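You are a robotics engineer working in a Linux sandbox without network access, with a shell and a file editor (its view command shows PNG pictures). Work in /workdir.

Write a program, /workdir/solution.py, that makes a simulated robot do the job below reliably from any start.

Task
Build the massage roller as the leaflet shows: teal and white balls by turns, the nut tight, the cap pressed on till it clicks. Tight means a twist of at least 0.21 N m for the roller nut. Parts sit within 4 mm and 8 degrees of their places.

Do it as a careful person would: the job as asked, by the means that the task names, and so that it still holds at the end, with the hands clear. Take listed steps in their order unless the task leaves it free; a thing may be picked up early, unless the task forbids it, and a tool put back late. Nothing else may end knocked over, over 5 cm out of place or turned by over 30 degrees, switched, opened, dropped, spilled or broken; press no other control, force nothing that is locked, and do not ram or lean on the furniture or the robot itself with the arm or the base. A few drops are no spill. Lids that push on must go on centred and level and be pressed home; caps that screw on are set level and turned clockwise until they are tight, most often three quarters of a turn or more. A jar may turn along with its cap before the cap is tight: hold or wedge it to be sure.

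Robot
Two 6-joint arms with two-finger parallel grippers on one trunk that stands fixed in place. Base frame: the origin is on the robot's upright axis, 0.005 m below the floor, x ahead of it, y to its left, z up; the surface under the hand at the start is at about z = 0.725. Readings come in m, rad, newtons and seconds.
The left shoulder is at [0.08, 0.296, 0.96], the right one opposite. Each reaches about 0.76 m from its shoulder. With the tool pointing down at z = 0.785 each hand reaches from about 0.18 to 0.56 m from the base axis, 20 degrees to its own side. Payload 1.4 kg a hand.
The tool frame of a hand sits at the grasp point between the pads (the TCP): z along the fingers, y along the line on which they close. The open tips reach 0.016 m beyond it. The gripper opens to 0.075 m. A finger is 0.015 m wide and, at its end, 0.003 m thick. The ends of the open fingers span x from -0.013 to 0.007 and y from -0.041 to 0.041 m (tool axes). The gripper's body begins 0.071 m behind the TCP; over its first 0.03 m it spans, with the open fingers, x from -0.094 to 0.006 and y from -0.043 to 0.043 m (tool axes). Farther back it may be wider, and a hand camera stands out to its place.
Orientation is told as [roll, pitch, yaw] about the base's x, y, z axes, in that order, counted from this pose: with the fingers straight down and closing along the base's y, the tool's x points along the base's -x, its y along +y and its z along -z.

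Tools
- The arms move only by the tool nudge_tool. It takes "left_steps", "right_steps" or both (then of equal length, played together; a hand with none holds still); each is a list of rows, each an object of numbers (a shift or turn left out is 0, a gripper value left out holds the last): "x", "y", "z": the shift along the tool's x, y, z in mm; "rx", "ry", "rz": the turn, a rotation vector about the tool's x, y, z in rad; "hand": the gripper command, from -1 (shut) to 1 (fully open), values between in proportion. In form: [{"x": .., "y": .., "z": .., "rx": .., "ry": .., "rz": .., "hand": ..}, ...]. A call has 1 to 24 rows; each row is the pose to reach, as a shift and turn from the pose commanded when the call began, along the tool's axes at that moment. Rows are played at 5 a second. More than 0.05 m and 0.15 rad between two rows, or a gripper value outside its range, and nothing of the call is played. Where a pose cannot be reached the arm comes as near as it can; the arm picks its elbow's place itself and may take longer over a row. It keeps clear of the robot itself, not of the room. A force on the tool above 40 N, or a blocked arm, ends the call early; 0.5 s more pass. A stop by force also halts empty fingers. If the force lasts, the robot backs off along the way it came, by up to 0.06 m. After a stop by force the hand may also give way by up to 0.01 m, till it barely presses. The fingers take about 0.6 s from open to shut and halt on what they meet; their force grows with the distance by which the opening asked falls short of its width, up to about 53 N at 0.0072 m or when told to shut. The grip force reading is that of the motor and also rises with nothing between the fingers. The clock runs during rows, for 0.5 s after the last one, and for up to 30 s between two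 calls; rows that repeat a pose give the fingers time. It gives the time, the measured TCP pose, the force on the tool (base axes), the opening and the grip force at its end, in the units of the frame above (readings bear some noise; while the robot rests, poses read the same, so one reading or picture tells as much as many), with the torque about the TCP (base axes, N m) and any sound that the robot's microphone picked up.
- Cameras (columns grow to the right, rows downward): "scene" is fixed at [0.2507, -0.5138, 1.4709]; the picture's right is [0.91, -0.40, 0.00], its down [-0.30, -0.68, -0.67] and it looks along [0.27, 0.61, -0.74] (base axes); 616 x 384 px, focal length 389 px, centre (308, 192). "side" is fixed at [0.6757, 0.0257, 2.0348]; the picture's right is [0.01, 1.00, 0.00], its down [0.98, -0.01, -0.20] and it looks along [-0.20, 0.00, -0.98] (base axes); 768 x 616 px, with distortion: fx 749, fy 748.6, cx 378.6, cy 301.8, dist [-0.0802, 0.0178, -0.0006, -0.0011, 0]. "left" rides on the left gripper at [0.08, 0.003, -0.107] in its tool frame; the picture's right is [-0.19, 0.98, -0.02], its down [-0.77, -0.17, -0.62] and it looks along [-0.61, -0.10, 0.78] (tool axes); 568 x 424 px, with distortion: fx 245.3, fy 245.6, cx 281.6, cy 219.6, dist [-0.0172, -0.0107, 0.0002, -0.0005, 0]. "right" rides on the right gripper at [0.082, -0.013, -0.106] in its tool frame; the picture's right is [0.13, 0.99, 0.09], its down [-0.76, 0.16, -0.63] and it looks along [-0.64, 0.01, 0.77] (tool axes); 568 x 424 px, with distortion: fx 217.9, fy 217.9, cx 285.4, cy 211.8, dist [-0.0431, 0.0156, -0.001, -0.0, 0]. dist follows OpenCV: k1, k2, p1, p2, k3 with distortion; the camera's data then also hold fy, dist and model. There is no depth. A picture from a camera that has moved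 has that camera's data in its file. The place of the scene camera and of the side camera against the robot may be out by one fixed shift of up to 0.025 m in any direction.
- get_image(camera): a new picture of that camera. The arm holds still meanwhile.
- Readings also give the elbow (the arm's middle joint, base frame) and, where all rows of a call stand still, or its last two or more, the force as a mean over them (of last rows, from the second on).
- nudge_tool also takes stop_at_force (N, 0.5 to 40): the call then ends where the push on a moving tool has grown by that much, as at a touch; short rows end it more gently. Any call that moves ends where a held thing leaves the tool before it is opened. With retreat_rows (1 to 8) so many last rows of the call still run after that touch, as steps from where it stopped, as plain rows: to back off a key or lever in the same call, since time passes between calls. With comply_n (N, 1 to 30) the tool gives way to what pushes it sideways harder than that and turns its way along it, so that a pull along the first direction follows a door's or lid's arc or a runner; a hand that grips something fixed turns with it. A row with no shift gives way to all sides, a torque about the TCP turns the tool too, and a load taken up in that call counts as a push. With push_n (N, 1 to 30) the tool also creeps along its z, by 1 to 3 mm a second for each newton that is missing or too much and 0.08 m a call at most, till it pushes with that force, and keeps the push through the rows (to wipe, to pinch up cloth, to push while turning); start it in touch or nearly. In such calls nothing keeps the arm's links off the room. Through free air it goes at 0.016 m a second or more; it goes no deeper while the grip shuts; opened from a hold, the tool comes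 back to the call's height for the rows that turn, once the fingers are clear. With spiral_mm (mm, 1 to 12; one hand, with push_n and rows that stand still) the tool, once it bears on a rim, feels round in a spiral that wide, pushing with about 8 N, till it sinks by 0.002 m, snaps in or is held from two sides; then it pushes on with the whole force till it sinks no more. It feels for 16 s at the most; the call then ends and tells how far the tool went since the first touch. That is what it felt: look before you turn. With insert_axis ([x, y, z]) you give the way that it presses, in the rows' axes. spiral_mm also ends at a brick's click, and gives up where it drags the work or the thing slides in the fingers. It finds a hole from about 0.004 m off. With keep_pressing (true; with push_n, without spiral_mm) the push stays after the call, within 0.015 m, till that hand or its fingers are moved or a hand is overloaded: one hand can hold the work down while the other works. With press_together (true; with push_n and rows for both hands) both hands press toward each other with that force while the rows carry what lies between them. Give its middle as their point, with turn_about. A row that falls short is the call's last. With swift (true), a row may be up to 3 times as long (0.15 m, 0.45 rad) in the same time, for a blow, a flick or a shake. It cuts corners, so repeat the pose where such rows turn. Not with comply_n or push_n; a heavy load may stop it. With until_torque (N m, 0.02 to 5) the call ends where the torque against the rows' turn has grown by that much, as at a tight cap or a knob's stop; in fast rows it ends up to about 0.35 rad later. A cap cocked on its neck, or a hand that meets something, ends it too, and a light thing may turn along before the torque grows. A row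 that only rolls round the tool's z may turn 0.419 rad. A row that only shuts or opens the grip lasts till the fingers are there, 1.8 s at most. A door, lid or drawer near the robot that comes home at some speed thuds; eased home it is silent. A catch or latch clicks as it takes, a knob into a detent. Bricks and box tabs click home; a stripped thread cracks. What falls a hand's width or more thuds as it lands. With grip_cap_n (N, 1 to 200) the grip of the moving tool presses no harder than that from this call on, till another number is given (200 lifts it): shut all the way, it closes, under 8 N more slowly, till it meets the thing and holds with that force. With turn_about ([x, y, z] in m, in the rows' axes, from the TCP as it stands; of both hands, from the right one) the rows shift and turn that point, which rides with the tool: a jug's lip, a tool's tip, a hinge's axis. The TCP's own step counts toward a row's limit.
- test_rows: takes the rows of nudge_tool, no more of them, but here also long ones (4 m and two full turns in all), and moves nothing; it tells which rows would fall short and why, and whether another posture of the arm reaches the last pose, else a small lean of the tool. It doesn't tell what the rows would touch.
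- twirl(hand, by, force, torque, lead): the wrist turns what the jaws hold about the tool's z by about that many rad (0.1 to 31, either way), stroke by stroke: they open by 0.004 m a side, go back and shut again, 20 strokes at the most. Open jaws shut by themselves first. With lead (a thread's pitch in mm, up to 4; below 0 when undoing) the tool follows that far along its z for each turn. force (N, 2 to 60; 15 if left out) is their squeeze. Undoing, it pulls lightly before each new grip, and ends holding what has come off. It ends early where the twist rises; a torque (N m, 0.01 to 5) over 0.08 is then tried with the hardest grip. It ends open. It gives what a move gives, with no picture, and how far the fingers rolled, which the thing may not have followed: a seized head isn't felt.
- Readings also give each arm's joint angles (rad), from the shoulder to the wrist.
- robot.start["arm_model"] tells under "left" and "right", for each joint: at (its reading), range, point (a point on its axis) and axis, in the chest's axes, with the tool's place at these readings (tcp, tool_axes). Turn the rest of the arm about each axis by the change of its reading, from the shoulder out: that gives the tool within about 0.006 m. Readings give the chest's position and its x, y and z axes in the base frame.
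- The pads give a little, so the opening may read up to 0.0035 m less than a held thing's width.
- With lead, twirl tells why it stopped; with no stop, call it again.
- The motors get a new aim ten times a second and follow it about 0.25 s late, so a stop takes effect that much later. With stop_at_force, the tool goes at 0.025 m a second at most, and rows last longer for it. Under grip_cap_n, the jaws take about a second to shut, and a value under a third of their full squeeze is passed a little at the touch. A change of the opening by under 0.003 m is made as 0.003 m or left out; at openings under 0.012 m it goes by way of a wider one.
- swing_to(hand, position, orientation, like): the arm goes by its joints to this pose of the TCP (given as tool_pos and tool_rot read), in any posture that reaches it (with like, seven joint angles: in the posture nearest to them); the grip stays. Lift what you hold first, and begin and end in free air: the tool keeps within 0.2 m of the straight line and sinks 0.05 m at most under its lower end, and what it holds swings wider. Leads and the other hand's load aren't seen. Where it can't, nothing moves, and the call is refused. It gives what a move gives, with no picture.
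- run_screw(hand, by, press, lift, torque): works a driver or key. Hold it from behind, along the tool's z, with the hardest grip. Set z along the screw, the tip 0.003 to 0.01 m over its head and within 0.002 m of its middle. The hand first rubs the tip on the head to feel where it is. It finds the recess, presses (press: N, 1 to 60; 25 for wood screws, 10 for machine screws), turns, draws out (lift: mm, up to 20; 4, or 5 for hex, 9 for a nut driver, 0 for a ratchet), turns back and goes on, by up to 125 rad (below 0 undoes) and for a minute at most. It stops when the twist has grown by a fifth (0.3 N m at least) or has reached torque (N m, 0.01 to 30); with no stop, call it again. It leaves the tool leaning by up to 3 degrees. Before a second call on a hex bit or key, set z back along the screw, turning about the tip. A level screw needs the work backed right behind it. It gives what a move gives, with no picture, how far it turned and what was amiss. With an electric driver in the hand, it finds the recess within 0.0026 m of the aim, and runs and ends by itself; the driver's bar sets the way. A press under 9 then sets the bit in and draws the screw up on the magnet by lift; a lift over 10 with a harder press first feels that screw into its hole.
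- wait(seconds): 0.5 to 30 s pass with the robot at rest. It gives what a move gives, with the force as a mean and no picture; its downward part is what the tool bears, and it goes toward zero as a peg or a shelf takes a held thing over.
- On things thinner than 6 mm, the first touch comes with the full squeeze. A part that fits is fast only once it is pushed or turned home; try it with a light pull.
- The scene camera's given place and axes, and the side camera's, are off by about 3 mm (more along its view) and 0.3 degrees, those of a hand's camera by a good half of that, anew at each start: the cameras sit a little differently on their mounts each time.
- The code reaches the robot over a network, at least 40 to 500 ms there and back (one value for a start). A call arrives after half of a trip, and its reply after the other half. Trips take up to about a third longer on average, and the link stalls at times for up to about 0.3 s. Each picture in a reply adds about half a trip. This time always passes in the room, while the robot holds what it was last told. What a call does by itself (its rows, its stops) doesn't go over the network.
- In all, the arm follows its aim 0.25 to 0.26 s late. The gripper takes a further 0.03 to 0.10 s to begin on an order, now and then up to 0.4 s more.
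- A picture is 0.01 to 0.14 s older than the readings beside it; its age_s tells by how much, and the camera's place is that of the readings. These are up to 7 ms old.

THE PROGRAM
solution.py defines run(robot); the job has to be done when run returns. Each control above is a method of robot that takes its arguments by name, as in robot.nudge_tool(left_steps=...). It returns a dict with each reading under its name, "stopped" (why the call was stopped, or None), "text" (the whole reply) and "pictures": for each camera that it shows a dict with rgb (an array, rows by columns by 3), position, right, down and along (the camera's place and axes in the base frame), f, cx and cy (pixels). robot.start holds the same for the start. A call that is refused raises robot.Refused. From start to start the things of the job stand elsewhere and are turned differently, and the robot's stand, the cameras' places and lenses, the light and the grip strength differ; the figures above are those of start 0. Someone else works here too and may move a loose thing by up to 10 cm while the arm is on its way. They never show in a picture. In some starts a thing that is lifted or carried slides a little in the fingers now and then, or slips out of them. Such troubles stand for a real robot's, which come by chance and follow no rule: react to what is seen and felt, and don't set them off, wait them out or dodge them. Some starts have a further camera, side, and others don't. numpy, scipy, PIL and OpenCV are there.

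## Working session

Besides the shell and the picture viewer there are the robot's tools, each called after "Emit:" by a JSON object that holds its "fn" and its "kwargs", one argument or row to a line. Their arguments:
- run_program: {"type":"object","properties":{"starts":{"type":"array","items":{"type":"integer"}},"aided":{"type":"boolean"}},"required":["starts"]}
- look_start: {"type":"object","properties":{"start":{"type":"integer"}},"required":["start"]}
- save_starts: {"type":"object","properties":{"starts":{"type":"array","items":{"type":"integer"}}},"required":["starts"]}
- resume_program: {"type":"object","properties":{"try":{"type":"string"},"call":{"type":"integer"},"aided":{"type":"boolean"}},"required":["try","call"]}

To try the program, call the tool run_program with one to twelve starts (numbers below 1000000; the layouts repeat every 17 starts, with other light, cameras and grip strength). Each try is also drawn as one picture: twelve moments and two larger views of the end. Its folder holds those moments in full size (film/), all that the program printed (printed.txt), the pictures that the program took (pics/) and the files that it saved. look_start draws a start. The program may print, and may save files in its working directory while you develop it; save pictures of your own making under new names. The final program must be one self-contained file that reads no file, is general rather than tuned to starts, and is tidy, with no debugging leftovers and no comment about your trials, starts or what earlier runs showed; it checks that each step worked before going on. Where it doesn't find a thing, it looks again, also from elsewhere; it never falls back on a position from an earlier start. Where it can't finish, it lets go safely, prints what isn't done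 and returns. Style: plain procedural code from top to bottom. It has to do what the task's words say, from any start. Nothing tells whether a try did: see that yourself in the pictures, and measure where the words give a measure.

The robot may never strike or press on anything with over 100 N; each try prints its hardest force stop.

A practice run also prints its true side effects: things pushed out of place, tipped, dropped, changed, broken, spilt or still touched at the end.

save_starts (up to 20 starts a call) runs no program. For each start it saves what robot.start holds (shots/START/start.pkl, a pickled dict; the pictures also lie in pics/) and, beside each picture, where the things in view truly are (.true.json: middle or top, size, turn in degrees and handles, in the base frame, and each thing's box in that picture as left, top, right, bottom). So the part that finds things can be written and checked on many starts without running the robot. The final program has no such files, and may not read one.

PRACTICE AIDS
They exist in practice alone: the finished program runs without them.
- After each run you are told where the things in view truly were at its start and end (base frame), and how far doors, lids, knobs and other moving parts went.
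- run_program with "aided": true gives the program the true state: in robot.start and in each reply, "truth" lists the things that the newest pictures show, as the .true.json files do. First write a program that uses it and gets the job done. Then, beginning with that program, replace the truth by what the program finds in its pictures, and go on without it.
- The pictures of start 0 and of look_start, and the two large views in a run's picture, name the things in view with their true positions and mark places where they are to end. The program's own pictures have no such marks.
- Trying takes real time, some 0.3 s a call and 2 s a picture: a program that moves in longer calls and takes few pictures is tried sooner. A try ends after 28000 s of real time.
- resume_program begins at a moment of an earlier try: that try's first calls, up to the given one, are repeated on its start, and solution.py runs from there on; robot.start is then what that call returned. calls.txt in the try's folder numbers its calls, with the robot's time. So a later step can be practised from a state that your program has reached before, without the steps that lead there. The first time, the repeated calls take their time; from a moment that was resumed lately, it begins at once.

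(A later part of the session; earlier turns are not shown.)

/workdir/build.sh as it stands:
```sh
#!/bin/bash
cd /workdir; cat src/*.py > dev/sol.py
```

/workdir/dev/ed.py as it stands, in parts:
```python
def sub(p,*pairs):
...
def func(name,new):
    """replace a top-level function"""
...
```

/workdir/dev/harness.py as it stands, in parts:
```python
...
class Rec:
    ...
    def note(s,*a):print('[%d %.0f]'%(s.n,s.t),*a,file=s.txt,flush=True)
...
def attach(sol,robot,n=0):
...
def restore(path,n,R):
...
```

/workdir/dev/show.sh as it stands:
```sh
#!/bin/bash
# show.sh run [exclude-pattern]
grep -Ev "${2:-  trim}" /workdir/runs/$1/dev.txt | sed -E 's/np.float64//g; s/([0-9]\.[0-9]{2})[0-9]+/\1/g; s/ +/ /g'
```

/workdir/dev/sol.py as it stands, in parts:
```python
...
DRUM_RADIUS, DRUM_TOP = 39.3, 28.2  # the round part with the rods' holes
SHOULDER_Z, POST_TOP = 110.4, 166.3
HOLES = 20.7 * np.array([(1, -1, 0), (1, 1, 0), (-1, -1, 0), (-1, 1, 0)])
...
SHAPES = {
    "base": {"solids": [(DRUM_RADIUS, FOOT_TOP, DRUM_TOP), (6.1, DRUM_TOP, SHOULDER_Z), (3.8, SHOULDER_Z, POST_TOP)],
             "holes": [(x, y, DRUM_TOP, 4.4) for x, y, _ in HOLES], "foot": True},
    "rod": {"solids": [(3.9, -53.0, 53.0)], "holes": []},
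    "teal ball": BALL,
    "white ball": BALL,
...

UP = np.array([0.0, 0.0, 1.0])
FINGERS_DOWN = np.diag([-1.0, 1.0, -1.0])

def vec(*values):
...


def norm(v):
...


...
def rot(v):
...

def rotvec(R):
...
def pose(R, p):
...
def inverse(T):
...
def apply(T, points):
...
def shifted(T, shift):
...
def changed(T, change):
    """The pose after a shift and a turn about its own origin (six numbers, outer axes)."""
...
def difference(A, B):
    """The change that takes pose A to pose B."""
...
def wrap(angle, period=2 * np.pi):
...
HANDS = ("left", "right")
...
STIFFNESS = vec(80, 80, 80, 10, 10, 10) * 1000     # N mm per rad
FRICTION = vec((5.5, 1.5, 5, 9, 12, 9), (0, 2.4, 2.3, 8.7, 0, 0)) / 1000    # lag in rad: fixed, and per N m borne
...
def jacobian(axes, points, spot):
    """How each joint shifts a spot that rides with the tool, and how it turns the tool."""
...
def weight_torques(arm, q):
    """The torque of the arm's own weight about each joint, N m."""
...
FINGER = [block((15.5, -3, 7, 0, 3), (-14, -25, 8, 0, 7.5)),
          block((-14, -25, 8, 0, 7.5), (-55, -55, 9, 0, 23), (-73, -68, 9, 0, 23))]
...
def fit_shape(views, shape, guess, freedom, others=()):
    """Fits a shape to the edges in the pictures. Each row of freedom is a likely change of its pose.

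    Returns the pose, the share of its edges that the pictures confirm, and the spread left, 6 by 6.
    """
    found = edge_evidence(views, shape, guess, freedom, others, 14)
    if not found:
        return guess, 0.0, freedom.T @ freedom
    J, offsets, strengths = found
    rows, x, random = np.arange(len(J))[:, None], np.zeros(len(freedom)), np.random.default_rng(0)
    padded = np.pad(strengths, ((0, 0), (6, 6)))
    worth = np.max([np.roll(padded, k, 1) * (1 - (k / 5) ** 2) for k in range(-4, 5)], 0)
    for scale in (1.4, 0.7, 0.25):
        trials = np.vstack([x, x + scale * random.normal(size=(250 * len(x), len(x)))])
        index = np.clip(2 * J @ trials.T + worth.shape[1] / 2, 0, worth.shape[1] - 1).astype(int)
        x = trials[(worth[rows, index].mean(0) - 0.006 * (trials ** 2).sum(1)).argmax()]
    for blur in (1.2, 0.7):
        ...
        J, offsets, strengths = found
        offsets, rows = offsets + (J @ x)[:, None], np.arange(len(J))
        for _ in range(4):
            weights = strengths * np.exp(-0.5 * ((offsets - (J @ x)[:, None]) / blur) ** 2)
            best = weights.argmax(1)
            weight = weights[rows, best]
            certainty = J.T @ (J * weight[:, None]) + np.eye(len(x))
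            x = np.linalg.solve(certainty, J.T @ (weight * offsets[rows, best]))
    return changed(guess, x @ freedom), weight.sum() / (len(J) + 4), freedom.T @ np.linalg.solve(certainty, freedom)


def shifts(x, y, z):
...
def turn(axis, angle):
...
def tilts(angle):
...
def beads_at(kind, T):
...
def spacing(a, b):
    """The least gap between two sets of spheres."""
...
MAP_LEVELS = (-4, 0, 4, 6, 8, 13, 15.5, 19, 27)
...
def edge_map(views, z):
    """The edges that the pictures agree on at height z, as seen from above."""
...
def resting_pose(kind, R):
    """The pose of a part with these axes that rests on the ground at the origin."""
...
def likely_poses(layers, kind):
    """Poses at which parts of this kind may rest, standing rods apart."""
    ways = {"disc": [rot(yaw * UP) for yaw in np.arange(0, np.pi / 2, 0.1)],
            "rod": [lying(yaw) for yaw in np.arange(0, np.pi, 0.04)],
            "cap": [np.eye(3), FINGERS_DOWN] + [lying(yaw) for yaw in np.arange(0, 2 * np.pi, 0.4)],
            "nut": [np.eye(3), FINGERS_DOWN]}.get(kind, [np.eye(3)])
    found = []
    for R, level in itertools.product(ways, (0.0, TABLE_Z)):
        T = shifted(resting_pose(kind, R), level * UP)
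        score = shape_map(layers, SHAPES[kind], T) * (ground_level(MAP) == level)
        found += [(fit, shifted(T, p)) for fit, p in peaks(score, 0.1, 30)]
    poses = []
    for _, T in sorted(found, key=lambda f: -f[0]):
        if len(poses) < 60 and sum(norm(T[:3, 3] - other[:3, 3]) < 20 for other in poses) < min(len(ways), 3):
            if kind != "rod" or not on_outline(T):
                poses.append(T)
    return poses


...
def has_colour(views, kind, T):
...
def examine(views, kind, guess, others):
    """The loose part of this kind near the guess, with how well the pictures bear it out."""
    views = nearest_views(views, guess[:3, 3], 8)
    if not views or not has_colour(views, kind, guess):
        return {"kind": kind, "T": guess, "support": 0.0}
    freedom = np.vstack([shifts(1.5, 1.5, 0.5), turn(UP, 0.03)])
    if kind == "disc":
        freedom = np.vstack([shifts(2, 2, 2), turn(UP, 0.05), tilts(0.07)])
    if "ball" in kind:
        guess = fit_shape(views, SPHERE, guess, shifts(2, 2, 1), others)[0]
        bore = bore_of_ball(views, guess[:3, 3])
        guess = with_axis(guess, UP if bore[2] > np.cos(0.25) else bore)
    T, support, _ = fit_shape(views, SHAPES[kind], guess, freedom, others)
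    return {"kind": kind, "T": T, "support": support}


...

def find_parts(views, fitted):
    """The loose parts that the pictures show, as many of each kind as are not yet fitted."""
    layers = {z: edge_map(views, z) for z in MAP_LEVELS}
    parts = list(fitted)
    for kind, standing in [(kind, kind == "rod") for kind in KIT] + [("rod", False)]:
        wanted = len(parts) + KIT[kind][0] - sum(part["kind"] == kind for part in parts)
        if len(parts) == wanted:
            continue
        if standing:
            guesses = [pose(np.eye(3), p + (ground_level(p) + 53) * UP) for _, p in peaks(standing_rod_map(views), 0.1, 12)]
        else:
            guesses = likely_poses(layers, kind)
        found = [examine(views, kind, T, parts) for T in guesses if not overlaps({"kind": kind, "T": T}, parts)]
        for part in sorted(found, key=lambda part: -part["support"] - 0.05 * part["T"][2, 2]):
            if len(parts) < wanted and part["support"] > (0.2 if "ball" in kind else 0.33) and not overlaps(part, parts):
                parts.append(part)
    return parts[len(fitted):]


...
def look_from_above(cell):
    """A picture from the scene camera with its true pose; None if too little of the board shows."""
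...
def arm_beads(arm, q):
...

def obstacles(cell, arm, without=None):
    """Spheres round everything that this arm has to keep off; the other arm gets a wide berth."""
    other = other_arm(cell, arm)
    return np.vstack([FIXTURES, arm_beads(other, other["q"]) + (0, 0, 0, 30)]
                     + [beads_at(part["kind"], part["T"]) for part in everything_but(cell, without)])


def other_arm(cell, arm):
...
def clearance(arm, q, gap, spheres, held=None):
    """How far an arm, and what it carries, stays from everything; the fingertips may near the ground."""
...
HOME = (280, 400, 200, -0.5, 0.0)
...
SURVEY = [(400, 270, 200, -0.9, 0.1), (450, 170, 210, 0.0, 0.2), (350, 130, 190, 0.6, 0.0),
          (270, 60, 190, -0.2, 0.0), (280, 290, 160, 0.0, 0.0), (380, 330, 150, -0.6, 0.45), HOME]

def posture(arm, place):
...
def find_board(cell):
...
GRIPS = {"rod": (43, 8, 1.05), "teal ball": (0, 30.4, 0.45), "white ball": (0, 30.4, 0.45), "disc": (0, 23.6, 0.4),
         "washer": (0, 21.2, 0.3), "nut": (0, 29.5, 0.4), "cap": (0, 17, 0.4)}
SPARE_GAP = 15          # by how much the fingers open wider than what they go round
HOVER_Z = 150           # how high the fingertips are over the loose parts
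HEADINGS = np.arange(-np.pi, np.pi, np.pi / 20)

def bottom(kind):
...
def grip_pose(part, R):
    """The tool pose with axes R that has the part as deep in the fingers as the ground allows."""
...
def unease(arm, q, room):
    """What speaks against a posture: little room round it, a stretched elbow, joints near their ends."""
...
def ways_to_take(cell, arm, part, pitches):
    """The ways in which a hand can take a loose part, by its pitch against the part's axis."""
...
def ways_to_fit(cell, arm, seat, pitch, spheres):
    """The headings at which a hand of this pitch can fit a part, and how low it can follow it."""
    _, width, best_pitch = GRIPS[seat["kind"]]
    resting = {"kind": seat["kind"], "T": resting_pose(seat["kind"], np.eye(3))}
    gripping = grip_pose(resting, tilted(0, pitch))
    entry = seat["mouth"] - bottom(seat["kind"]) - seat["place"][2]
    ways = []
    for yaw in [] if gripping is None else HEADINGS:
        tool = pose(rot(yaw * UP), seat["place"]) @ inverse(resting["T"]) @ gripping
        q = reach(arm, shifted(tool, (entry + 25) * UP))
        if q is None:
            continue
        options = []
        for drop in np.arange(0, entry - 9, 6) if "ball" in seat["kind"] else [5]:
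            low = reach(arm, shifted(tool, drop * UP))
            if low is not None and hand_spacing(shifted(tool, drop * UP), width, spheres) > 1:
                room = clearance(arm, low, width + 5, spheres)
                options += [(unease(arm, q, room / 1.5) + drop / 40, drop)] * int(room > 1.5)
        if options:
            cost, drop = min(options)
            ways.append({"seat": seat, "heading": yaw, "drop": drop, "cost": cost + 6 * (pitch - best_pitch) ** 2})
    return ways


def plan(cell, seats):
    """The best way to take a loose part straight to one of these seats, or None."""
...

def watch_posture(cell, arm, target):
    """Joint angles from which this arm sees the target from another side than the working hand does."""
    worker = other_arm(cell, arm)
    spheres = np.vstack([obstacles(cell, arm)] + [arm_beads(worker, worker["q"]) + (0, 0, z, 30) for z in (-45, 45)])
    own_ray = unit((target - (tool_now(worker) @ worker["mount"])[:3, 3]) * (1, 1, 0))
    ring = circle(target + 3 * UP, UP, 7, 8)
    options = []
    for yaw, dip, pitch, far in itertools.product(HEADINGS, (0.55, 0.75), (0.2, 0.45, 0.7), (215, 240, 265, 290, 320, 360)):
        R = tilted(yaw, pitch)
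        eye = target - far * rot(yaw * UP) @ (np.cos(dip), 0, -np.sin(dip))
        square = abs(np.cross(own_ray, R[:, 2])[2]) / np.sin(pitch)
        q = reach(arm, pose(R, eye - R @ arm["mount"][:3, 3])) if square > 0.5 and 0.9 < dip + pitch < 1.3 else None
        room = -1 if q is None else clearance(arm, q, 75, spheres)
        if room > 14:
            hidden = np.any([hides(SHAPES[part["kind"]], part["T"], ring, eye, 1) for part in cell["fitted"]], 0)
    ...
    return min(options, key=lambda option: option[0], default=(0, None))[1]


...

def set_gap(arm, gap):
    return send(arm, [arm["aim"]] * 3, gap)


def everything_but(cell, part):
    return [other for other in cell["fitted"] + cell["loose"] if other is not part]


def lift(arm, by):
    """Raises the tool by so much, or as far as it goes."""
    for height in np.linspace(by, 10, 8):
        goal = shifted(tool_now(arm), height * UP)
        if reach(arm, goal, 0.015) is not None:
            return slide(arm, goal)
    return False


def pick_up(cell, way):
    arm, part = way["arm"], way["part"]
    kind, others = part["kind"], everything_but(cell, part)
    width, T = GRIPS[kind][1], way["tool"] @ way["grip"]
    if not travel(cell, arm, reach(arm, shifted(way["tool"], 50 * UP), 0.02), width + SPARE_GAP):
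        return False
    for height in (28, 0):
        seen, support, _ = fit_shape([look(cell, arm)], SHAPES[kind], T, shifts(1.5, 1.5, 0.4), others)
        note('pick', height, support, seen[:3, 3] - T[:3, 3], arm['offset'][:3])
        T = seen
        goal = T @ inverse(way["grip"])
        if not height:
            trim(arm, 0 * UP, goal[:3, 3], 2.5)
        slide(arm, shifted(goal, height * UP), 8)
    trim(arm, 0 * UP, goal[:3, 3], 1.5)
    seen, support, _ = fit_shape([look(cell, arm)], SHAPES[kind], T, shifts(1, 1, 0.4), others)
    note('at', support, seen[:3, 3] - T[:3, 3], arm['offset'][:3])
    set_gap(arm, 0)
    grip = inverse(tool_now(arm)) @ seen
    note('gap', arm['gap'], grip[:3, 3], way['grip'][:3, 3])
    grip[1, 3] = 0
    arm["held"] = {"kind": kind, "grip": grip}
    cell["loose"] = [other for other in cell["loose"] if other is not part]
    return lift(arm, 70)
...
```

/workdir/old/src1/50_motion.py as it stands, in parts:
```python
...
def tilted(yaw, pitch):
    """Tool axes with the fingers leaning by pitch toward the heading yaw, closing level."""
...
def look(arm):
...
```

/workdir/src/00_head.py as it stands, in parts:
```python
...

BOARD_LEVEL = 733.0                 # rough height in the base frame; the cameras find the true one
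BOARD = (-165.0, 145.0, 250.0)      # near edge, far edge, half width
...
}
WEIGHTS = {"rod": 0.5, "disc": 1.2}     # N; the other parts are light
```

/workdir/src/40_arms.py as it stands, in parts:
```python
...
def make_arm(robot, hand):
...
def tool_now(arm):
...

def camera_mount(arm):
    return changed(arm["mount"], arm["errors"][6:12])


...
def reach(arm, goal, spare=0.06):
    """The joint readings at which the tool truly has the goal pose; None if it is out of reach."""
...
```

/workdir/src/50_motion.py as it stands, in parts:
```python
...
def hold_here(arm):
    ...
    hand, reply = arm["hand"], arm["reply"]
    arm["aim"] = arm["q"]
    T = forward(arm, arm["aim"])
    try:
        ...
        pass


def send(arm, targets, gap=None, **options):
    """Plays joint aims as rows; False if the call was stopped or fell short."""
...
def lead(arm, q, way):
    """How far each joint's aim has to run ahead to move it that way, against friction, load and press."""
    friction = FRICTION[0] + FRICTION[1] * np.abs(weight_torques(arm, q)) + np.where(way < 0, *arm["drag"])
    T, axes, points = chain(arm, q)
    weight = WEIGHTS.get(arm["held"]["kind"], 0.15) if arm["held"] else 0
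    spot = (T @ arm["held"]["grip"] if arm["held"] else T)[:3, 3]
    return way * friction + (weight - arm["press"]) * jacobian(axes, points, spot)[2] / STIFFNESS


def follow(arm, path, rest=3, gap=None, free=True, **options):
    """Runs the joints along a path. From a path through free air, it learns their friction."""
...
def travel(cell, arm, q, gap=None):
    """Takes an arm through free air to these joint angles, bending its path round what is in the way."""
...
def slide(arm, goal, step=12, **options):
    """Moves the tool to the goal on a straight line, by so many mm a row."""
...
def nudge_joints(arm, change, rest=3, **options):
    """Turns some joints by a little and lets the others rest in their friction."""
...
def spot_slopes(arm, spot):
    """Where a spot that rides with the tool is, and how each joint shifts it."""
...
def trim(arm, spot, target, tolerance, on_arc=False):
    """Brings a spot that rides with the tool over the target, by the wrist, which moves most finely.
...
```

```bash
cd /workdir; cp -r src old/src_018; python3 - <<'E'
import sys;sys.path.insert(0,'dev')
from ed import *
sub('00',('''WEIGHTS = {"rod": 0.5, "disc": 1.2}     # N; the other parts are light
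''','''WEIGHTS = {"rod": 0.5, "disc": 1.2}     # N; the other parts are light

# The leaflet's steps. A seat tells the kind of part, its place on the base and the height at which it enters.
STEPS = {"the rods": [{"kind": "rod", "place": hole + 66 * UP, "mouth": DRUM_TOP} for hole in HOLES]}
STEPS.update({f"layer {layer} of the balls": [
    {"kind": "teal ball" if (x * y < 0) == (layer != 2) else "white ball",
     "place": np.array([x, y, 14.8 + 27.3 * layer]), "mouth": 119.0} for x, y, _ in HOLES] for layer in (1, 2, 3)})
STEPS.update({"the " + kind: [{"kind": kind, "place": height * UP, "mouth": POST_TOP}]
              for kind, height in (("disc", 125.0), ("washer", 135.0), ("nut", 156.8), ("cap", 163.0))})
NUT_DOWN, THREAD_PITCH = 149.7, 1.25    # the nut's height once it is screwed down
'''),('BOARD_LEVEL = 733.0 ','UP = np.array([0.0, 0.0, 1.0])\nBOARD_LEVEL = 733.0 '))
sub('10',('UP = np.array([0.0, 0.0, 1.0])\n',''))
sub('33',('''
    Returns the pose, the share of its edges that the pictures confirm, and the spread left, 6 by 6.
''','''
    Returns the pose and the share of its edges that the pictures confirm.
'''),('''    if not found:
        return guess, 0.0, freedom.T @ freedom
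    J,''','''    if not found:
        return guess, 0.0
    J,'''),('guess, 0.0, freedom.T @ freedom','guess, 0.0'),(', freedom.T @ np.linalg.solve(certainty, freedom)',''))
sub('35',('T, support, _ = fit_shape','T, support = fit_shape'),
('''    ways = {"disc": [rot(yaw * UP) for yaw in np.arange(0, np.pi / 2, 0.1)],
''','''    ways = {"base": [rot(yaw * UP) for yaw in np.arange(0, np.pi / 2, 0.04)],
            "disc": [rot(yaw * UP) for yaw in np.arange(0, np.pi / 2, 0.1)],
'''),
('''def find_parts(views, fitted):
    """The loose parts that the pictures show, as many of each kind as are not yet fitted."""
    layers = {z: edge_map(views, z) for z in MAP_LEVELS}
''','''def moved_along(fitted, T):
    """The fitted parts as they stand with the first of them, the base, at T."""
    return [dict(part, T=T @ inverse(fitted[0]["T"]) @ part["T"]) for part in fitted]


def find_base(cell, views, guesses=()):
    """Notes where the base, which stands loose on the board, is now; False if the pictures don't show it."""
    fitted, fits = cell["fitted"], []
    for guess in [fitted[0]["T"], *guesses]:
        twist = difference(fitted[0]["T"], guess)[5]
        guess = changed(guess, turn(UP, wrap(twist, np.pi / 2) - twist)[0])
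        fits.append(fit_shape(views, SHAPES["base"], guess, np.vstack([shifts(2, 2, 0)[:2], turn(UP, 0.04)]),
                              moved_along(fitted, guess)[1:] + held_parts(cell)))
    T, support = max(fits, key=lambda fit: fit[1])
    note('  base', support, T[:2, 3], round(1e3 * rotvec(T[:3, :3])[2]))
    if support > 0.3:
        cell["fitted"] = moved_along(fitted, T)
    return support > 0.3


def find_parts(views, layers, fitted):
    """The loose parts that the pictures show, as many of each kind as are not yet fitted."""
'''))
sub('40',('''def camera_mount(arm):''','''def held_parts(cell):
    return [{"kind": arm["held"]["kind"], "T": tool_now(arm) @ arm["held"]["grip"]}
            for arm in cell["arms"] if arm["held"]]


def camera_mount(arm):'''))
sub('47',('''def obstacles(''','''def everything_but(cell, part):
    return [other for other in cell["fitted"] + cell["loose"] if other is not part]


def obstacles('''))
sub('50',('''    friction = FRICTION[0] + FRICTION[1] * np.abs(weight_torques(arm, q)) + np.where(way < 0, *arm["drag"])
''',''),('''    return way * friction + (weight - arm["press"]) * jacobian(axes, points, spot)[2] / STIFFNESS
''','''    load = (weight - arm["press"]) * jacobian(axes, points, spot)[2]
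    friction = FRICTION[0] + FRICTION[1] * np.abs(weight_torques(arm, q) - load / 1000)
    return way * (friction + np.where(way < 0, *arm["drag"])) + load / STIFFNESS
'''))
open('src/50_motion.py','a').write('''

def set_gap(arm, gap):
    """Opens or shuts the fingers with the arm at ease."""
    return nudge_joints(arm, np.zeros(6), 1, gap=gap)


def lift(arm, by):
    """Raises the tool by so much, or as far as it goes."""
    for height in np.linspace(by, 5, 10):
        goal = shifted(tool_now(arm), height * UP)
        if reach(arm, goal, 0.015) is not None:
            return slide(arm, goal)
    return False


def push_of(arm):
    """Roughly how hard the shoulder presses the tool down, beyond its friction, in N."""
    strain = arm["aim"] - arm["q"] - lead(arm, arm["q"], np.ones(6))
    return strain[1] * STIFFNESS[1] / -spot_slopes(arm, 0 * UP)[1][2, 1]


def sink(arm, spot, level, force):
    """Lowers a spot to this level by the shoulder, the other joints giving way; False if it bears on something."""
    for _ in range(20):
        place, J = spot_slopes(arm, spot)
        note('  sink', place, round(push_of(arm), 1), ((arm['aim'] - arm['q']) * 1e3).round())
        if place[2] < level + 0.7:
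            return True
        step = np.clip(place[2] - level, 2.5, 5)
        if push_of(arm) > force or not nudge_joints(arm, vec(0, -step / J[2, 1], 0, 0, 0, 0), 1):
            break
    return False


def press(arm, force):
    """Makes the arm bear straight down on what it holds with this force, from now on."""
    before = lead(arm, arm["q"], np.zeros(6))
    rows, arm["press"] = int(abs(force - arm["press"]) / 3) + 2, force
    aim = arm["aim"] + lead(arm, arm["q"], np.zeros(6)) - before
    return send(arm, list(np.linspace(arm["aim"], aim, rows)[1:]) + [aim])
''')
sub('50',('''    arm["aim"] = arm["q"]
''','''    arm["aim"], arm["press"] = arm["q"], 0.0
'''))
sub('60',(', (380, 330, 150, -0.6, 0.45), HOME]',', (380, 330, 150, -0.6, 0.45)]'))
func('survey','''
def park(cell):
    """Takes both hands out to their own sides, the one farther from the roller first."""
    for arm in sorted(cell["arms"], key=lambda arm: -norm(tool_now(arm)[:2, 3])):
        q = posture(arm, HOME)
        if q is not None and norm(q - arm["q"]) > 0.1:
            travel(cell, arm, q)


def survey(cell):
    """Looks the board over, each time from other places, and notes where the base and the loose parts are."""
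    views, random = [], np.random.default_rng(cell["surveys"])
    for arm in cell["arms"]:
        park(cell)
        for place in SURVEY:
            q = posture(arm, place + min(cell["surveys"], 1) * random.uniform(-1, 1, 5) * (35, 35, 10, 0.3, 0.1))
            if q is not None and clearance(arm, q, 1, obstacles(cell, arm)) > 1 and travel(cell, arm, q, 1):
                views.append(look(cell, arm))
    park(cell)
    cell["surveys"] += 1
    views = [view for view in views + [look_from_above(cell)] if view]
    if views:
        layers = {z: edge_map(views, z) for z in MAP_LEVELS}
        found = find_base(cell, views, likely_poses(layers, "base")[:6])
        cell["loose"] = find_parts(views, layers, cell["fitted"]) if found else []
    note('SURVEY', len(views), len(cell['loose']), [(p['kind'][:2], *p['T'][:3, 3].round().astype(int).tolist(), round(p['T'][2, 2], 1), round(p['support'], 2)) for p in cell['loose']])
    return views
''')
sub('65',('HOVER_Z = 150           # how high the fingertips are over the loose parts\n',''),
('''        tool = pose(rot(yaw * UP), seat["place"]) @''','''        tool = cell["fitted"][0]["T"] @ pose(rot(yaw * UP), seat["place"]) @'''),
('''def watch_posture(cell, arm, target):
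    """Joint angles from which this arm sees the target from another side than the working hand does."""
    worker = other_arm(cell, arm)
    spheres = np.vstack([obstacles(cell, arm)] + [arm_beads(worker, worker["q"]) + (0, 0, z, 30) for z in (-45, 45)])
''','''def way_to_set_down(arm, kind, grip, spheres, random):
    """A free spot, picked at random, where a part in this grip can be set down upright or on its side."""
    spot, pitch = random.uniform((-145, -225, 0), (40, 225, 0)), np.arctan2(-grip[0, 2], -grip[2, 2])
    upright = kind != "rod" and abs(pitch) < 1.1
    heading = np.arctan2(*(spot - apply(arm["base"], arm["shoulder"]))[1::-1]) + random.normal()
    R = tilted(heading, pitch if upright else pitch - np.sign(pitch) * np.pi / 2)
    T = shifted(resting_pose(kind, R @ grip[:3, :3]), spot)
    tool = T @ inverse(grip)
    q = reach(arm, tool)
    if q is None or reach(arm, shifted(tool, 40 * UP)) is None or spacing(beads_at(kind, T), spheres) < 9:
        return None
    room = clearance(arm, q, GRIPS[kind][1] + SPARE_GAP, spheres)
    if room < 1.5 or apply(tool, FINGER[0][0])[:, 2].min() < -3:
        return None
    return {"rest": T, "cost": unease(arm, q, room) + 3 * (not upright)}


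def plan_relay(cell, seats):
    """A way to set a part down elsewhere, or turned over, so that it can be taken to its seat from there."""
    random, plans, tried = np.random.default_rng(cell["surveys"]), [], 0
    takes = [take for arm in cell["arms"] for part in cell["loose"] if any(s["kind"] == part["kind"] for s in seats)
             for take in ways_to_take(cell, arm, part, np.arange(-3.0, 3.2, 0.15))]
    for take in random.choice(takes, 3000) if takes else []:
        arm, part = take["arm"], take["part"]
        put = way_to_set_down(arm, part["kind"], take["grip"], obstacles(cell, arm, part), random)
        if put:
            onward = plan(dict(cell, fitted=everything_but(cell, part), loose=[dict(part, T=put["rest"])]), seats)
            plans += [{**take, **put, "cost": take["cost"] + put["cost"] + onward["cost"]}] if onward else []
            tried += 1
        if len(plans) == 25 or tried == 120:
            break
    return min(plans, key=lambda way: way["cost"], default=None)


def plan_strokes(cell, nut):
    """The hand, its pitch and the headings between which it can turn the nut farthest in one stroke."""
    options = []
    for arm, pitch in itertools.product(cell["arms"], (0.3, 0.45, 0.6, 0.75, 0.9, 1.05)):
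        spheres, costs = obstacles(cell, arm, nut), []
        for heading in HEADINGS:
            tool = grip_pose(nut, tilted(heading, pitch))
            q = reach(arm, tool)
            free = q is not None and reach(arm, shifted(tool, 15 * UP)) is not None
            room = clearance(arm, q, GRIPS["nut"][1] + SPARE_GAP, spheres) if free else 0
            costs.append(unease(arm, q, room + 5) if room > 1.5 else np.inf)
        for first, count in itertools.product(range(len(HEADINGS) - 15), (5, 10, 15)):
            cost = max(costs[first:first + count + 1]) + 45 / count + 2 * pitch
            options.append((cost, {"arm": arm, "pitch": pitch, "from": HEADINGS[first + count], "to": HEADINGS[first]}))
    cost, strokes = min(options, key=lambda option: option[0])
    return strokes if cost < np.inf else None


def watch_posture(cell, arm, target, sweep=()):
    """Joint angles from which this arm sees the target from another side than the working hand does.

    It keeps clear of the other arm as that rises, sinks and goes through the postures in sweep.
    """
    worker = other_arm(cell, arm)
    spheres = np.vstack([obstacles(cell, arm)] + [arm_beads(worker, worker["q"]) + (0, 0, z, 30) for z in (-60, 30)]
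                        + [arm_beads(worker, q) + (0, 0, -30, 40) for q in sweep])
'''))
E
cat > src/70_skills.py <<'E'


# ---------------------------------------------------------------- taking a part and setting it down

def holding(arm):
    """Whether the fingers stand as far apart as the part is wide that they should hold."""
    return arm["held"] is not None and -5 < arm["gap"] - GRIPS[arm["held"]["kind"]][1] < 1.5


def let_go(arm, spare=6):
    """Opens the fingers a little and draws the hand straight up."""
    press(arm, 0) if arm["press"] else None
    set_gap(arm, max(arm["gap"] + 1.5, 10) + spare)
    arm["held"] = None
    lift(arm, np.clip(195 - tool_now(arm)[2, 3], 40, 110))


def pick_up(cell, way):
    """Takes a loose part, looking at it anew on the way down; False if it isn't there or isn't held."""
    arm, part = way["arm"], way["part"]
    kind, others, T = part["kind"], everything_but(cell, part), way["tool"] @ way["grip"]
    if not travel(cell, arm, reach(arm, shifted(way["tool"], 50 * UP), 0.02), GRIPS[kind][1] + SPARE_GAP):
        return False
    for height in (50, 28, 0):
        views = [look(cell, arm)]
        seen, support = fit_shape(views, SHAPES[kind], T, shifts(1.5, 1.5, 0.4), others)
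        note('pick', height, support, seen[:3, 3] - T[:3, 3], views[0]['score'], has_colour(views, kind, seen))
        if support < (0.33 if height else 0.2):
            lift(arm, 60 - height)
            return False
        T = seen
        goal = T @ inverse(way["grip"])
        if height == 50:
            slide(arm, shifted(goal, 28 * UP), 8)
        elif height == 28:
            trim(arm, 0 * UP, goal[:3, 3], 2.5)
            slide(arm, goal, 8)
            trim(arm, 0 * UP, goal[:3, 3], 1.5)
    set_gap(arm, 0)
    arm["held"] = {"kind": kind, "grip": inverse(tool_now(arm)) @ T}
    note('gap', arm['gap'], arm['held']['grip'][:3, 3] - way['grip'][:3, 3])
    arm["held"]["grip"][1, 3] -= apply(arm["held"]["grip"], GRIPS[kind][0] * UP)[1]
    if not holding(arm):
        let_go(arm)
        return False
    cell["loose"] = [other for other in cell["loose"] if other is not part]
    lift(arm, 70)
    return holding(arm)


def see_held(cell, arm, views):
    """Measures how the part sits in the fingers, where it may have slid; False if it doesn't show."""
    tool, held = tool_now(arm), arm["held"]
    shape, guess = SHAPES[held["kind"]], tool @ held["grip"]
    firm = np.vstack([shifts(1.2, 1.2, 1.0), tilts(0.02), turn(UP, 0.03)])
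    swing = np.r_[np.cross(tool[:3, 1], -GRIPS[held["kind"]][0] * guess[:3, 2]), tool[:3, 1]]
    slid = np.vstack([shifts(3, 0.7, 3) @ np.kron(np.eye(2), tool[:3, :3].T), (0.04 if held["kind"] == "rod" else 0.12) * swing])
    T, support = fit_shape(views, shape, guess, firm, cell["fitted"])
    other, better = fit_shape(views, shape, fit_shape(views, shape, guess, slid, cell["fitted"])[0], firm, cell["fitted"])
    note('  held', support, difference(guess, T) * (1, 1, 1, 1e3, 1e3, 1e3), 'wide', better - support, (difference(T, other) * (1, 1, 1, 1e3, 1e3, 1e3)).round(), [int(v['score']) for v in views])
    if better > support + 0.05:
        note('SLID', better, support, difference(held['grip'], inverse(tool) @ other))
        T, support = other, better
    if support > 0.25:
        held["grip"] = inverse(tool) @ T
    return support > 0.25


def tool_for(arm, T):
    """The tool pose that brings the held part to T."""
    return T @ inverse(arm["held"]["grip"])


def set_down(cell, arm, rest=None):
    """Sets the held part down at rest, or else on a free spot, and lets go of it."""
    kind, grip = arm["held"]["kind"], arm["held"]["grip"]
    if rest is None:
        spheres, random = obstacles(cell, arm), np.random.default_rng(cell["surveys"])
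        ways = [way_to_set_down(arm, kind, grip, spheres, random) for _ in range(800)]
        rest = min(filter(None, ways), key=lambda way: way["cost"], default={}).get("rest")
    note('SET DOWN', rest)
    if rest is None or not travel(cell, arm, reach(arm, shifted(tool_for(arm, rest), 35 * UP), 0.01)):
        return False
    look(cell, arm)
    slide(arm, shifted(tool_for(arm, rest), 5 * UP), 6)
    sink(arm, grip[:3, 3], rest[2, 3] - 0.5, 2)
    let_go(arm, 10)
    return True


# ---------------------------------------------------------------- fitting a part

def look_with_both(cell):
    return [look(cell, arm) for arm in cell["arms"]]


def lower_end(arm):
    return apply(arm["held"]["grip"], bottom(arm["held"]["kind"]) * UP)


def see_mouth(cell, views, seat):
    """Where a part enters its seat: the top of a hole, of a rod, which may lean, or of the post."""
    find_base(cell, views)
    host, mouth = cell["fitted"][0], vec(*seat["place"][:2], seat["mouth"])
    freedom = np.vstack([shifts(0.5, 0.5, 0.3), tilts(0.004)])
    if "ball" in seat["kind"]:
        top = apply(host["T"], mouth)
        host = min((part for part in cell["fitted"] if part["kind"] == "rod"), key=lambda rod: norm(rod["T"][:3, 3] - top))
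        mouth, freedom = 53 * UP, vec((0.9, 0, 0, 0, 0.02, 0), (0, 0.9, 0, -0.02, 0, 0), (0, 0, 0.4, 0, 0, 0))
    others = [part for part in cell["fitted"] if part is not host] + held_parts(cell)
    return apply(fit_shape(views, SHAPES[host["kind"]], host["T"], freedom, others)[0], mouth)


def line_up(cell, arm, seat):
    """Brings the held part's lower end over the seat, as both cameras see it; returns the mouth, or None."""
    tolerance = 1.3 if seat["kind"] == "rod" else 0.6
    for _ in range(3):
        views = look_with_both(cell)
        if not see_held(cell, arm, views):
            return None
        mouth = see_mouth(cell, views, seat)
        before = spot_slopes(arm, lower_end(arm))[0]
        trim(arm, lower_end(arm), mouth, tolerance, True)
        note('trimmed by', spot_slopes(arm, lower_end(arm))[0] - before, 'over', before[2] - mouth[2], 'mouth', mouth)
        if norm(spot_slopes(arm, lower_end(arm))[0] - before) < 2.5 * tolerance:
            break
    return mouth


def enter(cell, way):
    """Starts the held part on its seat: into its hole, or over its rod or the post."""
    arm, seat = way["arm"], way["seat"]
    watcher, depth = other_arm(cell, arm), 4 if seat["kind"] == "cap" else 7
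    entry = seat["mouth"] - bottom(seat["kind"]) - seat["place"][2]
    if not travel(cell, arm, reach(arm, tool_for(arm, over_seat(cell, way, entry + 25)), 0.01)):
        return False
    travel(cell, watcher, watch_posture(cell, watcher, over_seat(cell, way, seat["mouth"] - seat["place"][2])[:3, 3]), 75)
    for _ in range(6):
        views = look_with_both(cell)
        if not (holding(arm) and see_held(cell, arm, views) and find_base(cell, views)):
            return False
        slide(arm, tool_for(arm, over_seat(cell, way, entry + 7)), 5)
        mouth = line_up(cell, arm, seat)
        if mouth is not None and sink(arm, lower_end(arm), mouth[2] - depth, 4) and holding(arm):
            see_held(cell, arm, look_with_both(cell))
            miss = spot_slopes(arm, lower_end(arm))[0] - mouth
            note('entered', miss)
            if norm(miss[:2]) < 5 and miss[2] < -depth / 2:
                return True
        note('RETRY', spot_slopes(arm, lower_end(arm))[0], mouth)
        lift(arm, seat["mouth"] + 22 - spot_slopes(arm, lower_end(arm))[0][2])
    return False


def over_seat(cell, way, height):
    """The pose of a part that is this high over its seat."""
    return cell["fitted"][0]["T"] @ pose(rot((way["heading"] - way["yaw"]) * UP), way["seat"]["place"] + height * UP)


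def lower(cell, way):
    """Guides a part that has entered down to its seat; a ball slides the last of the way by itself."""
    arm, kind = way["arm"], way["seat"]["kind"]
    end = way["drop"] if "ball" in kind else 0
    level = way["seat"]["place"][2] + bottom(kind) + end
    if spot_slopes(arm, lower_end(arm))[0][2] > level + 12:
        slide(arm, tool_for(arm, over_seat(cell, way, 17 if kind == "disc" else way["drop"] + 2)), 6, free=False)
    for twist in (0.06, -0.06, 0.12, -0.12, 0) if kind == "disc" else ():
        if sink(arm, lower_end(arm), level + 3, 3):
            break
        note('TWIST', twist)
        slide(arm, tool_for(arm, changed(over_seat(cell, way, 6), turn(UP, twist)[0])), 3, free=False)
    sink(arm, lower_end(arm), level + 1.5, 3)
    return kind != "disc" or spot_slopes(arm, lower_end(arm))[0][2] < level + 5


def press_till_click(arm):
    """Presses the held cap on, harder and harder, and listens for its click."""
    for force in range(6, 35, 2):
        pressing = press(arm, force)
        note('  press', force, spot_slopes(arm, lower_end(arm))[0], arm['reply'][arm['hand'] + '_force'], arm['gap'])
        if "click" in arm["reply"]["text"] or not pressing:
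            break
    return "click" in arm["reply"]["text"]


def sits(cell, views, way):
    """Whether the pictures show the part on its seat."""
    find_base(cell, views)
    kind, seated = way["seat"]["kind"], over_seat(cell, way, 0)
    T, support = fit_shape(views, SHAPES[kind], seated, shifts(1.2, 1.2, 1.2), cell["fitted"])
    note('SITS', kind, support, T[:3, 3] - seated[:3, 3])
    return support > 0.35 and norm(T[:3, 3] - seated[:3, 3]) < 3


def fit_part(cell, way):
    """Takes a part to its seat and lets go of it there; True if it is then seen to sit."""
    arm, kind = way["arm"], way["seat"]["kind"]
    if not (pick_up(cell, way) and enter(cell, way)):
        return False
    mark(cell, 'entered')
    if not (press_till_click(arm) if kind == "cap" else lower(cell, way)):
        note('NOT DOWN')
    let_go(arm)
    if not (sits(cell, look_with_both(cell), way) or sits(cell, survey(cell), way)):
        return False
    cell["fitted"].append({"kind": kind, "T": over_seat(cell, way, 0)})
    return True


# ---------------------------------------------------------------- tightening the nut

TIGHT = 0.4             # N m beyond the twist of the nut running free; 0.21 are asked for
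HOLD_DOWN = 16          # N with which the hand presses on the nut, so that the base doesn't turn along


def round_post(arm, nut, pitch, start, end, step):
    """The postures that take a hand, with its fingers about the nut, from one heading to another."""
    headings = np.linspace(start, end, int(abs(end - start) / step) + 2)[1:]
    path = [reach(arm, grip_pose(nut, tilted(heading, pitch)), 0.01) for heading in headings]
    return [q for q in path if q is not None]


def heading_of(arm):
    x, y = tool_now(arm)[:2, 1]
    return np.arctan2(-x, y)


def see_nut(cell, drop):
    """Measures the nut's place on the post, where it should have come down by drop."""
    views = look_with_both(cell)
    find_base(cell, views)
    *others, nut = cell["fitted"]
    guess = shifted(nut["T"], -min(drop, nut["T"][2, 3] - NUT_DOWN) * UP)
    T, support = fit_shape(views, SHAPES["nut"], guess, shifts(0.5, 0.5, 0.7), others)
    note('NUT', T[:3, 3], support)
    nut["T"][2, 3] = T[2, 3]
    return nut


def stroke(arm, nut, strokes, twists):
    """Grips the nut and turns it clockwise a little at a time; returns how far the twist has risen."""
    set_gap(arm, 0)
    arm["held"] = {"kind": "nut", "grip": inverse(tool_now(arm)) @ nut["T"]}
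    heading, risen = heading_of(arm), 0.0
    going = holding(arm) and press(arm, HOLD_DOWN)
    while going and heading > strokes["to"] + 0.05 and risen < TIGHT:
        snug = len(twists) > 5 and twists[-1] - np.median(twists) > 0.1
        end = max(heading - (0.1 if snug else 0.4), strokes["to"])
        path = round_post(arm, nut, strokes["pitch"], heading, end, 0.04 if snug else 0.11)
        going, heading = bool(path) and follow(arm, path, 1, free=False), end
        twists.append(arm["reply"][arm["hand"] + "_moment"][2])
        risen = twists[-1] - np.median(twists)
        note('  turn', round(heading_of(arm), 2), twists[-1], arm['reply'][arm['hand'] + '_force'], (tool_now(arm) @ arm['held']['grip'])[:3, 3] - nut['T'][:3, 3], arm['gap'])
        going = going and not (snug and min(twists[-4:]) > np.median(twists) + 0.1 and twists[-1] < twists[-4] + 0.1)
    press(arm, 0)
    set_gap(arm, GRIPS["nut"][1] + SPARE_GAP)
    arm["held"] = None
    return risen


def tighten_nut(cell):
    """Runs the nut down stroke by stroke; True once it is tight and is seen to lie on the washer."""
    park(cell)
    nut = cell["fitted"][-1]
    strokes = plan_strokes(cell, nut)
    if strokes is None:
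        return False
    arm, pitch, twists, turned = strokes["arm"], strokes["pitch"], [], 0.0
    note('STROKES', arm['hand'], pitch, strokes['from'], strokes['to'])
    watcher, middle = other_arm(cell, arm), tilted((strokes["from"] + strokes["to"]) / 2, pitch)
    if not travel(cell, arm, reach(arm, shifted(grip_pose(nut, middle), 40 * UP), 0.01), GRIPS["nut"][1] + SPARE_GAP):
        return False
    sweep = round_post(arm, nut, pitch, strokes["from"] + 0.3, strokes["to"], 0.3)
    travel(cell, watcher, watch_posture(cell, watcher, nut["T"][:3, 3] + 3 * UP, sweep), 75)
    look(cell, arm)
    slide(arm, grip_pose(nut, middle), 8)
    tight = False
    while not tight and len(twists) < 220:
        heading = heading_of(arm)
        back = np.pi / 4 * np.floor((strokes["from"] + 0.15 - heading) / (np.pi / 4))
        path = round_post(arm, nut, pitch, heading, heading + back, 0.12)
        if not (path and follow(arm, path)):
            break
        nut, count = see_nut(cell, THREAD_PITCH * turned / (2 * np.pi)), len(twists)
        trim(arm, 0 * UP, grip_pose(nut, tool_now(arm)[:3, :3])[:3, 3], 1.2)
        mark(cell, 'stroke')
        tight = stroke(arm, nut, strokes, twists) >= TIGHT
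        turned = heading + back - heading_of(arm)
        if len(twists) == count:
            break
    lift(arm, 45)
    return tight and see_nut(cell, THREAD_PITCH * turned / (2 * np.pi))["T"][2, 3] < NUT_DOWN + 1.5


# ---------------------------------------------------------------- the job

def free_hands(cell):
    """Sets down whatever a hand still holds."""
    for arm in cell["arms"]:
        if arm["held"] and arm["gap"] > 3:
            travel(cell, other_arm(cell, arm), posture(other_arm(cell, arm), HOME))
            if not set_down(cell, arm):
                let_go(arm)
        arm["held"] = None


def fill_seats(cell, seats):
    """Fits a part to each of these seats; after any mishap it looks the board over again."""
    seats, mishaps = list(seats), 0
    while seats and mishaps < 8:
        park(cell)
        cell['seats'] = seats; mark(cell, 'part')
        way = plan(cell, seats) or plan_relay(cell, seats)
        note('PLAN', way and (way['arm']['hand'], way['part']['kind'], way['part']['T'][:3, 3], way['part']['T'][2, 2], way['seat']['place'] if 'seat' in way else way['rest'][:3, 2:].T, vec(way['pitch'], way['yaw'], way.get('heading', 9), way.get('drop', 0), way['cost'])))
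        if way and "seat" in way and fit_part(cell, way):
            seats = [seat for seat in seats if seat is not way["seat"]]
            continue
        if way and "rest" in way and pick_up(cell, way):
            set_down(cell, way["arm"], way["rest"])
        note('MISHAP')
        mishaps += 1
        free_hands(cell)
        survey(cell)
    return not seats


def build(cell, undone):
    """Goes through the leaflet's steps, striking each off the list as it is done."""
    if not find_board(cell):
        return
    survey(cell)
    for name in list(undone):
        cell['undone'] = undone
        if not fill_seats(cell, STEPS[name]) or (name == "the nut" and not tighten_nut(cell)):
            return
        undone.remove(name)


def run(robot):
    cell = {"robot": robot, "arms": [make_arm(robot, hand) for hand in HANDS], "surveys": 0,
            "fitted": [{"kind": "base", "T": np.eye(4)}], "loose": []}
    undone = list(STEPS)
    build(cell, undone)
    free_hands(cell)
    park(cell)
    print("Not done: " + ", ".join(undone) + "." if undone else "The massage roller is built.")
E
./build.sh; cat dev/t19.py; cat dev/t16.py
```

```text
from viz import *
import harness as H,time
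for s in sys.argv[1:]:
    p='runs/'+s;cell=H.restore(p,36,None) if 0 else [x for t,n,x in H.load(p) if t=='state'][0]
    cell['fitted']=[dict(kind='base',T=np.eye(4))]
    try:cell['loose']=pickle.load(open('dev/P_%s.pkl'%s,'rb'))
    except Exception:
        V=[H.full(v) for v in H.views(p)]
        for v in V:v['board']=board_colour(v)
        cell['loose']=find_parts(V,cell['fitted']);pickle.dump(cell['loose'],open('dev/P_%s.pkl'%s,'wb'))
    stages=[[dict(kind='rod',place=h+67*UP,mouth=DRUM_TOP) for h in HOLES]]
    for l in range(3):stages.append([dict(kind=('teal ball','white ball')[(l+(k in(1,2)))%2],place=h+(42.1+27.3*l)*UP,mouth=120) for k,h in enumerate(HOLES)])
    for k,z in(('disc',125),('washer',135),('nut',150),('cap',163)):stages.append([dict(kind=k,place=z*UP,mouth=POST_TOP)])
    print(s)
    for seats in stages:
        while seats:
            t=time.time();w=plan(cell,seats)
            if not w:print('  NONE',[(x['kind'],x['place']) for x in seats]);break
            a=w['arm'];st=w['seat'];tg=vec(*st['place'][:2],st['mouth'])
            q=reach(a,pose(rot((w['heading']-w['yaw'])*UP),tg+(10-bottom(st['kind']))*UP)@inverse(w['grip']))
            o=other_arm(cell,a);wq=watch_posture(cell,o,q,tg)
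            print('  %s %s %s->%s p%.2f y%.1f h%.1f drop %d cost %.1f t%.1f'%(st['kind'][:5],a['hand'][0],w['part']['T'][:2,3].round(),st['place'][:2].round(),w['pitch'],w['yaw'],w['heading'],w['drop'],w['cost'],time.time()-t),w['grip'][:3,3].round(1),None if wq is None else (tool_at(o,wq)@o['mount'])[:3,3].round())
            seats[:]=[x for x in seats if x is not st];cell['loose']=[x for x in cell['loose'] if x is not w['part']];cell['fitted'].append(dict(kind=st['kind'],T=pose(np.eye(3),st['place'])))
from viz import *
import harness as H,time
print({k:len(b) for k,b in BEADS.items()})
for s in sys.argv[1:]:
    V=[H.full(v) for v in H.views('runs/'+s)][:17]
    for v in V:v['board']=board_colour(v)
    t=time.time();P=find_parts(V,[dict(kind='base',T=np.eye(4))]);print(s,len(P),round(time.time()-t,1))
    print('; '.join('%s %s%s %.2f'%(e['kind'][:5],e['T'][:3,3].round().astype(int),'' if e['T'][2,2]>.999 else e['T'][:3,2],e['support']) for e in P))
```

```bash
cd /workdir; cat > solution.py <<'E'
import sys,os,resource;sys.path.insert(0,'/workdir/dev')
import harness,sol
from sol import *
def run(robot):
    R=harness.attach(sol,robot,396);note=R.note
    cell=harness.restore('/workdir/runs/018_start8',396,R)
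    o,arm=cell['arms'];cell['fitted'][0]['T']=np.eye(4);cell['fitted'].append(dict(kind='nut',T=pose(np.eye(3),149.7*UP)))
    cell['surveys']=1;arm['held']=None;lift(arm,45)
    survey(cell);note('RSS',resource.getrusage(0).ru_maxrss)
    note(fill_seats(cell,STEPS['the cap']))
    park(cell)
E
```

```text
(no output)
```

Emit:
{"fn": "resume_program", "kwargs": {
  "try": "018_start8",
  "call": 396
}}

```text
start 8: the program ran to its end; ended at 868 s after 73 calls; force stops 0; side effects: none; picture: runs/019_start8/film.png
truly, at the start (base frame, m): steel rod middle [0.561, 0.203, 0.782], turned -48.0 degrees; steel rod middle [0.559, 0.147, 0.782], turned -102.0 degrees; steel rod middle [0.549, 0.125, 0.782], turned -33.0 degrees; steel rod middle [0.56, 0.1, 0.782], turned 106.0 degrees; massage ball middle [0.429, -0.156, 0.742], turned 6.0 degrees; massage ball middle [0.388, -0.299, 0.734], turned -53.0 degrees; massage ball middle [0.423, 0.159, 0.742], turned -113.0 degrees; massage ball middle [0.415, -0.095, 0.742], turned 140.0 degrees; massage ball middle [0.342, 0.226, 0.742], turned -63.0 degrees; massage ball middle [0.319, -0.224, 0.742], turned 52.0 degrees; massage ball middle [0.423, 0.084, 0.742], turned -108.0 degrees; massage ball middle [0.31, -0.144, 0.742], turned 102.0 degrees; massage ball middle [0.369, 0.147, 0.742], turned -90.0 degrees; massage ball middle [0.424, 0.219, 0.742], turned -3.0 degrees; massage ball middle [0.327, 0.05, 0.742], turned 4.0 degrees; massage ball middle [0.32, -0.057, 0.742], turned 120.0 degrees
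truly, at the end (base frame, m): steel rod middle [0.562, 0.204, 0.782], turned -48.0 degrees; steel rod middle [0.56, 0.147, 0.782], turned -102.0 degrees; steel rod middle [0.55, 0.125, 0.782], turned -33.0 degrees; steel rod middle [0.561, 0.1, 0.782], turned 106.0 degrees; massage ball middle [0.43, -0.156, 0.742], turned 6.0 degrees; massage ball middle [0.388, -0.299, 0.734], turned -53.0 degrees; massage ball middle [0.424, 0.159, 0.742], turned -113.0 degrees; massage ball middle [0.416, -0.094, 0.742], turned 140.0 degrees; massage ball middle [0.343, 0.226, 0.742], turned -63.0 degrees; massage ball middle [0.32, -0.223, 0.742], turned 52.0 degrees; massage ball middle [0.426, 0.089, 0.746], turned -97.0 degrees; massage ball middle [0.31, -0.144, 0.742], turned 102.0 degrees; massage ball middle [0.37, 0.148, 0.742], turned -90.0 degrees; massage ball middle [0.425, 0.219, 0.742], turned -3.0 degrees; massage ball middle [0.328, 0.051, 0.742], turned 4.0 degrees; massage ball middle [0.321, -0.056, 0.742], turned 120.0 degrees
```

```bash
cd /workdir; dev/show.sh 019_start8
```

```text
[424 775] base 0.53 [-12.32 9.23] -423
[424 775] SURVEY 12 17 [('te', -153, -141, 14, (1.0), (0.8)), ('te', -141, -221, 14, (1.0), (0.8)), ('te', -101, 152, 14, (1.0), (0.79)), ('te', -48, 165, 14, (1.0), (0.79)), ('te', -141, 54, 14, (1.0), (0.76)), ('te', -33, -150, 15, (1.0), (0.73)), ('wh', -145, -53, 15, (1.0), (0.79)), ('wh', -43, 94, 18, (1.0), (0.77)), ('wh', -48, 225, 14, (1.0), (0.74)), ('wh', -131, 230, 14, (1.0), (0.72)), ('wh', -49, -89, 15, (1.0), (0.72)), ('wh', -70, -295, 6, (1.0), (0.66)), ('ca', -4, -208, 9, (1.0), (0.56)), ('ro', 78, 134, 54, (1.0), (0.64)), ('ro', 90, 109, 53, (1.0), (0.63)), ('ro', 88, 213, 53, (1.0), (0.62)), ('ro', 89, 157, 54, (1.0),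 (0.59))]
[424 775] RSS 405484
[424 775] MARK part cpu 23
[424 775] PLAN ('right', 'cap', array([ -3.71, -207.96, 8.62]), (1.0), array([ 0., 0., 163.]), array([ 0.45, -0.47, 1.57, 5. , 4.36]))
[426 800] pick 50 0.50 [-0. -0.09 -0.1 ] 127.0 False
[428 803] pick 28 0.52 [ 0.44 -0.17 -0.06] 134.0 False
[433 811] pick 0 0.46 [ 0.44 -0.1 -0.26] 132.0 False
[434 812] gap 15.8 [-0.7 -0.43 2.59]
[439 826] held 0.49 [-0.07 0.3 -0.18 5.85 -9.74 0.11] wide 0.04 [ 0. 1. -0. 38. -16. -0.] [286, 179]
[439 826] base 0.64 [-12.22 9.25] -422
[442 829] held 0.54 [ 0.11 0.06 -0.03 4.39 -7.85 0.06] wide -0.02 [ 0. 0. -0. 20. -8. -0.] [274, 173]
[442 829] base 0.63 [-12.23 9.2 ] -421
[442 829] trimmed by [0. 0. 0.] over 5.95 mouth [-12.2 9.26 166.51]
[442 829] sink [-11.18 9.95 172.46] -0.2 [ 5. 23. 12. -12. -13. 7.]
[443 831] sink [-11.16 8.79 166.47] -0.6 [ 1. 20. 0. -2. -1. 1.]
[444 832] sink [-11.21 8.97 166.05] 0.6 [-1. 28. -0. -1. -1. -0.]
[445 834] sink [-10.7 9.79 158.81] -0.9 [ 2. 19. -0. 7. 7. 1.]
[447 834] held 0.53 [-0.11 -0.36 0.02 4.34 4.15 -0.16] wide 0.01 [-0. -0. 0. -1. -0. 0.] [278, 167]
[447 834] entered [ 0.19 1.36 -7.92]
[447 834] MARK entered cpu 24
[448 836] press 6 [-12.38 10.21 156.36] [-4.7, -3.0, 5.2] 15.8
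[449 837] press 8 [-12.7 10.26 155.94] [-2.9, -1.5, 7.5] 15.8
[450 838] press 10 [-12.52 9.72 155.43] [-1.5, -1.2, 10.3] 15.8
[451 839] press 12 [-12.62 9.47 155.02] [-0.7, 0.0, 12.3] 15.8
[452 840] press 14 [-13.25 9.67 154.49] [1.4, 1.0, 16.9] 15.8
[453 841] press 16 [-13.75 8.92 153.94] [-5.4, -3.5, 14.5] 15.8
[454 842] press 18 [-13.92 9.09 153.53] [0.3, 0.9, 19.6] 15.8
[455 843] REPLY nudge_tool heard: snap
[455 843] press 20 [-14.14 8.34 152.37] [-4.1, -3.5, 18.7] 15.8
[456 844] press 22 [-15.32 7.03 149.98] [-0.1, -0.4, 21.8] 15.7
[457 845] press 24 [-15.71 7.31 148.77] [-3.4, -0.9, 22.0] 15.8
[458 846] press 26 [-16.65 7.63 147.22] [-0.7, -1.1, 25.3] 15.7
[459 848] press 28 [-17.08 6.93 143.44] [1.3, 0.9, 25.4] 15.7
[460 849] press 30 [-16.58 5.75 142.96] [-3.5, -2.1, 26.4] 15.7
[461 850] press 32 [-16.95 6.02 142.51] [-4.2, -2.1, 26.7] 15.7
[462 851] press 34 [-17.35 6.05 142. ] [-6.3, -3.0, 29.2] 15.5
[462 851] NOT DOWN
[467 858] base 0.58 [-12.16 8.97] -418
[467 858] SITS cap 0.58 [-0.24 0.44 2.07]
[467 858] True
```

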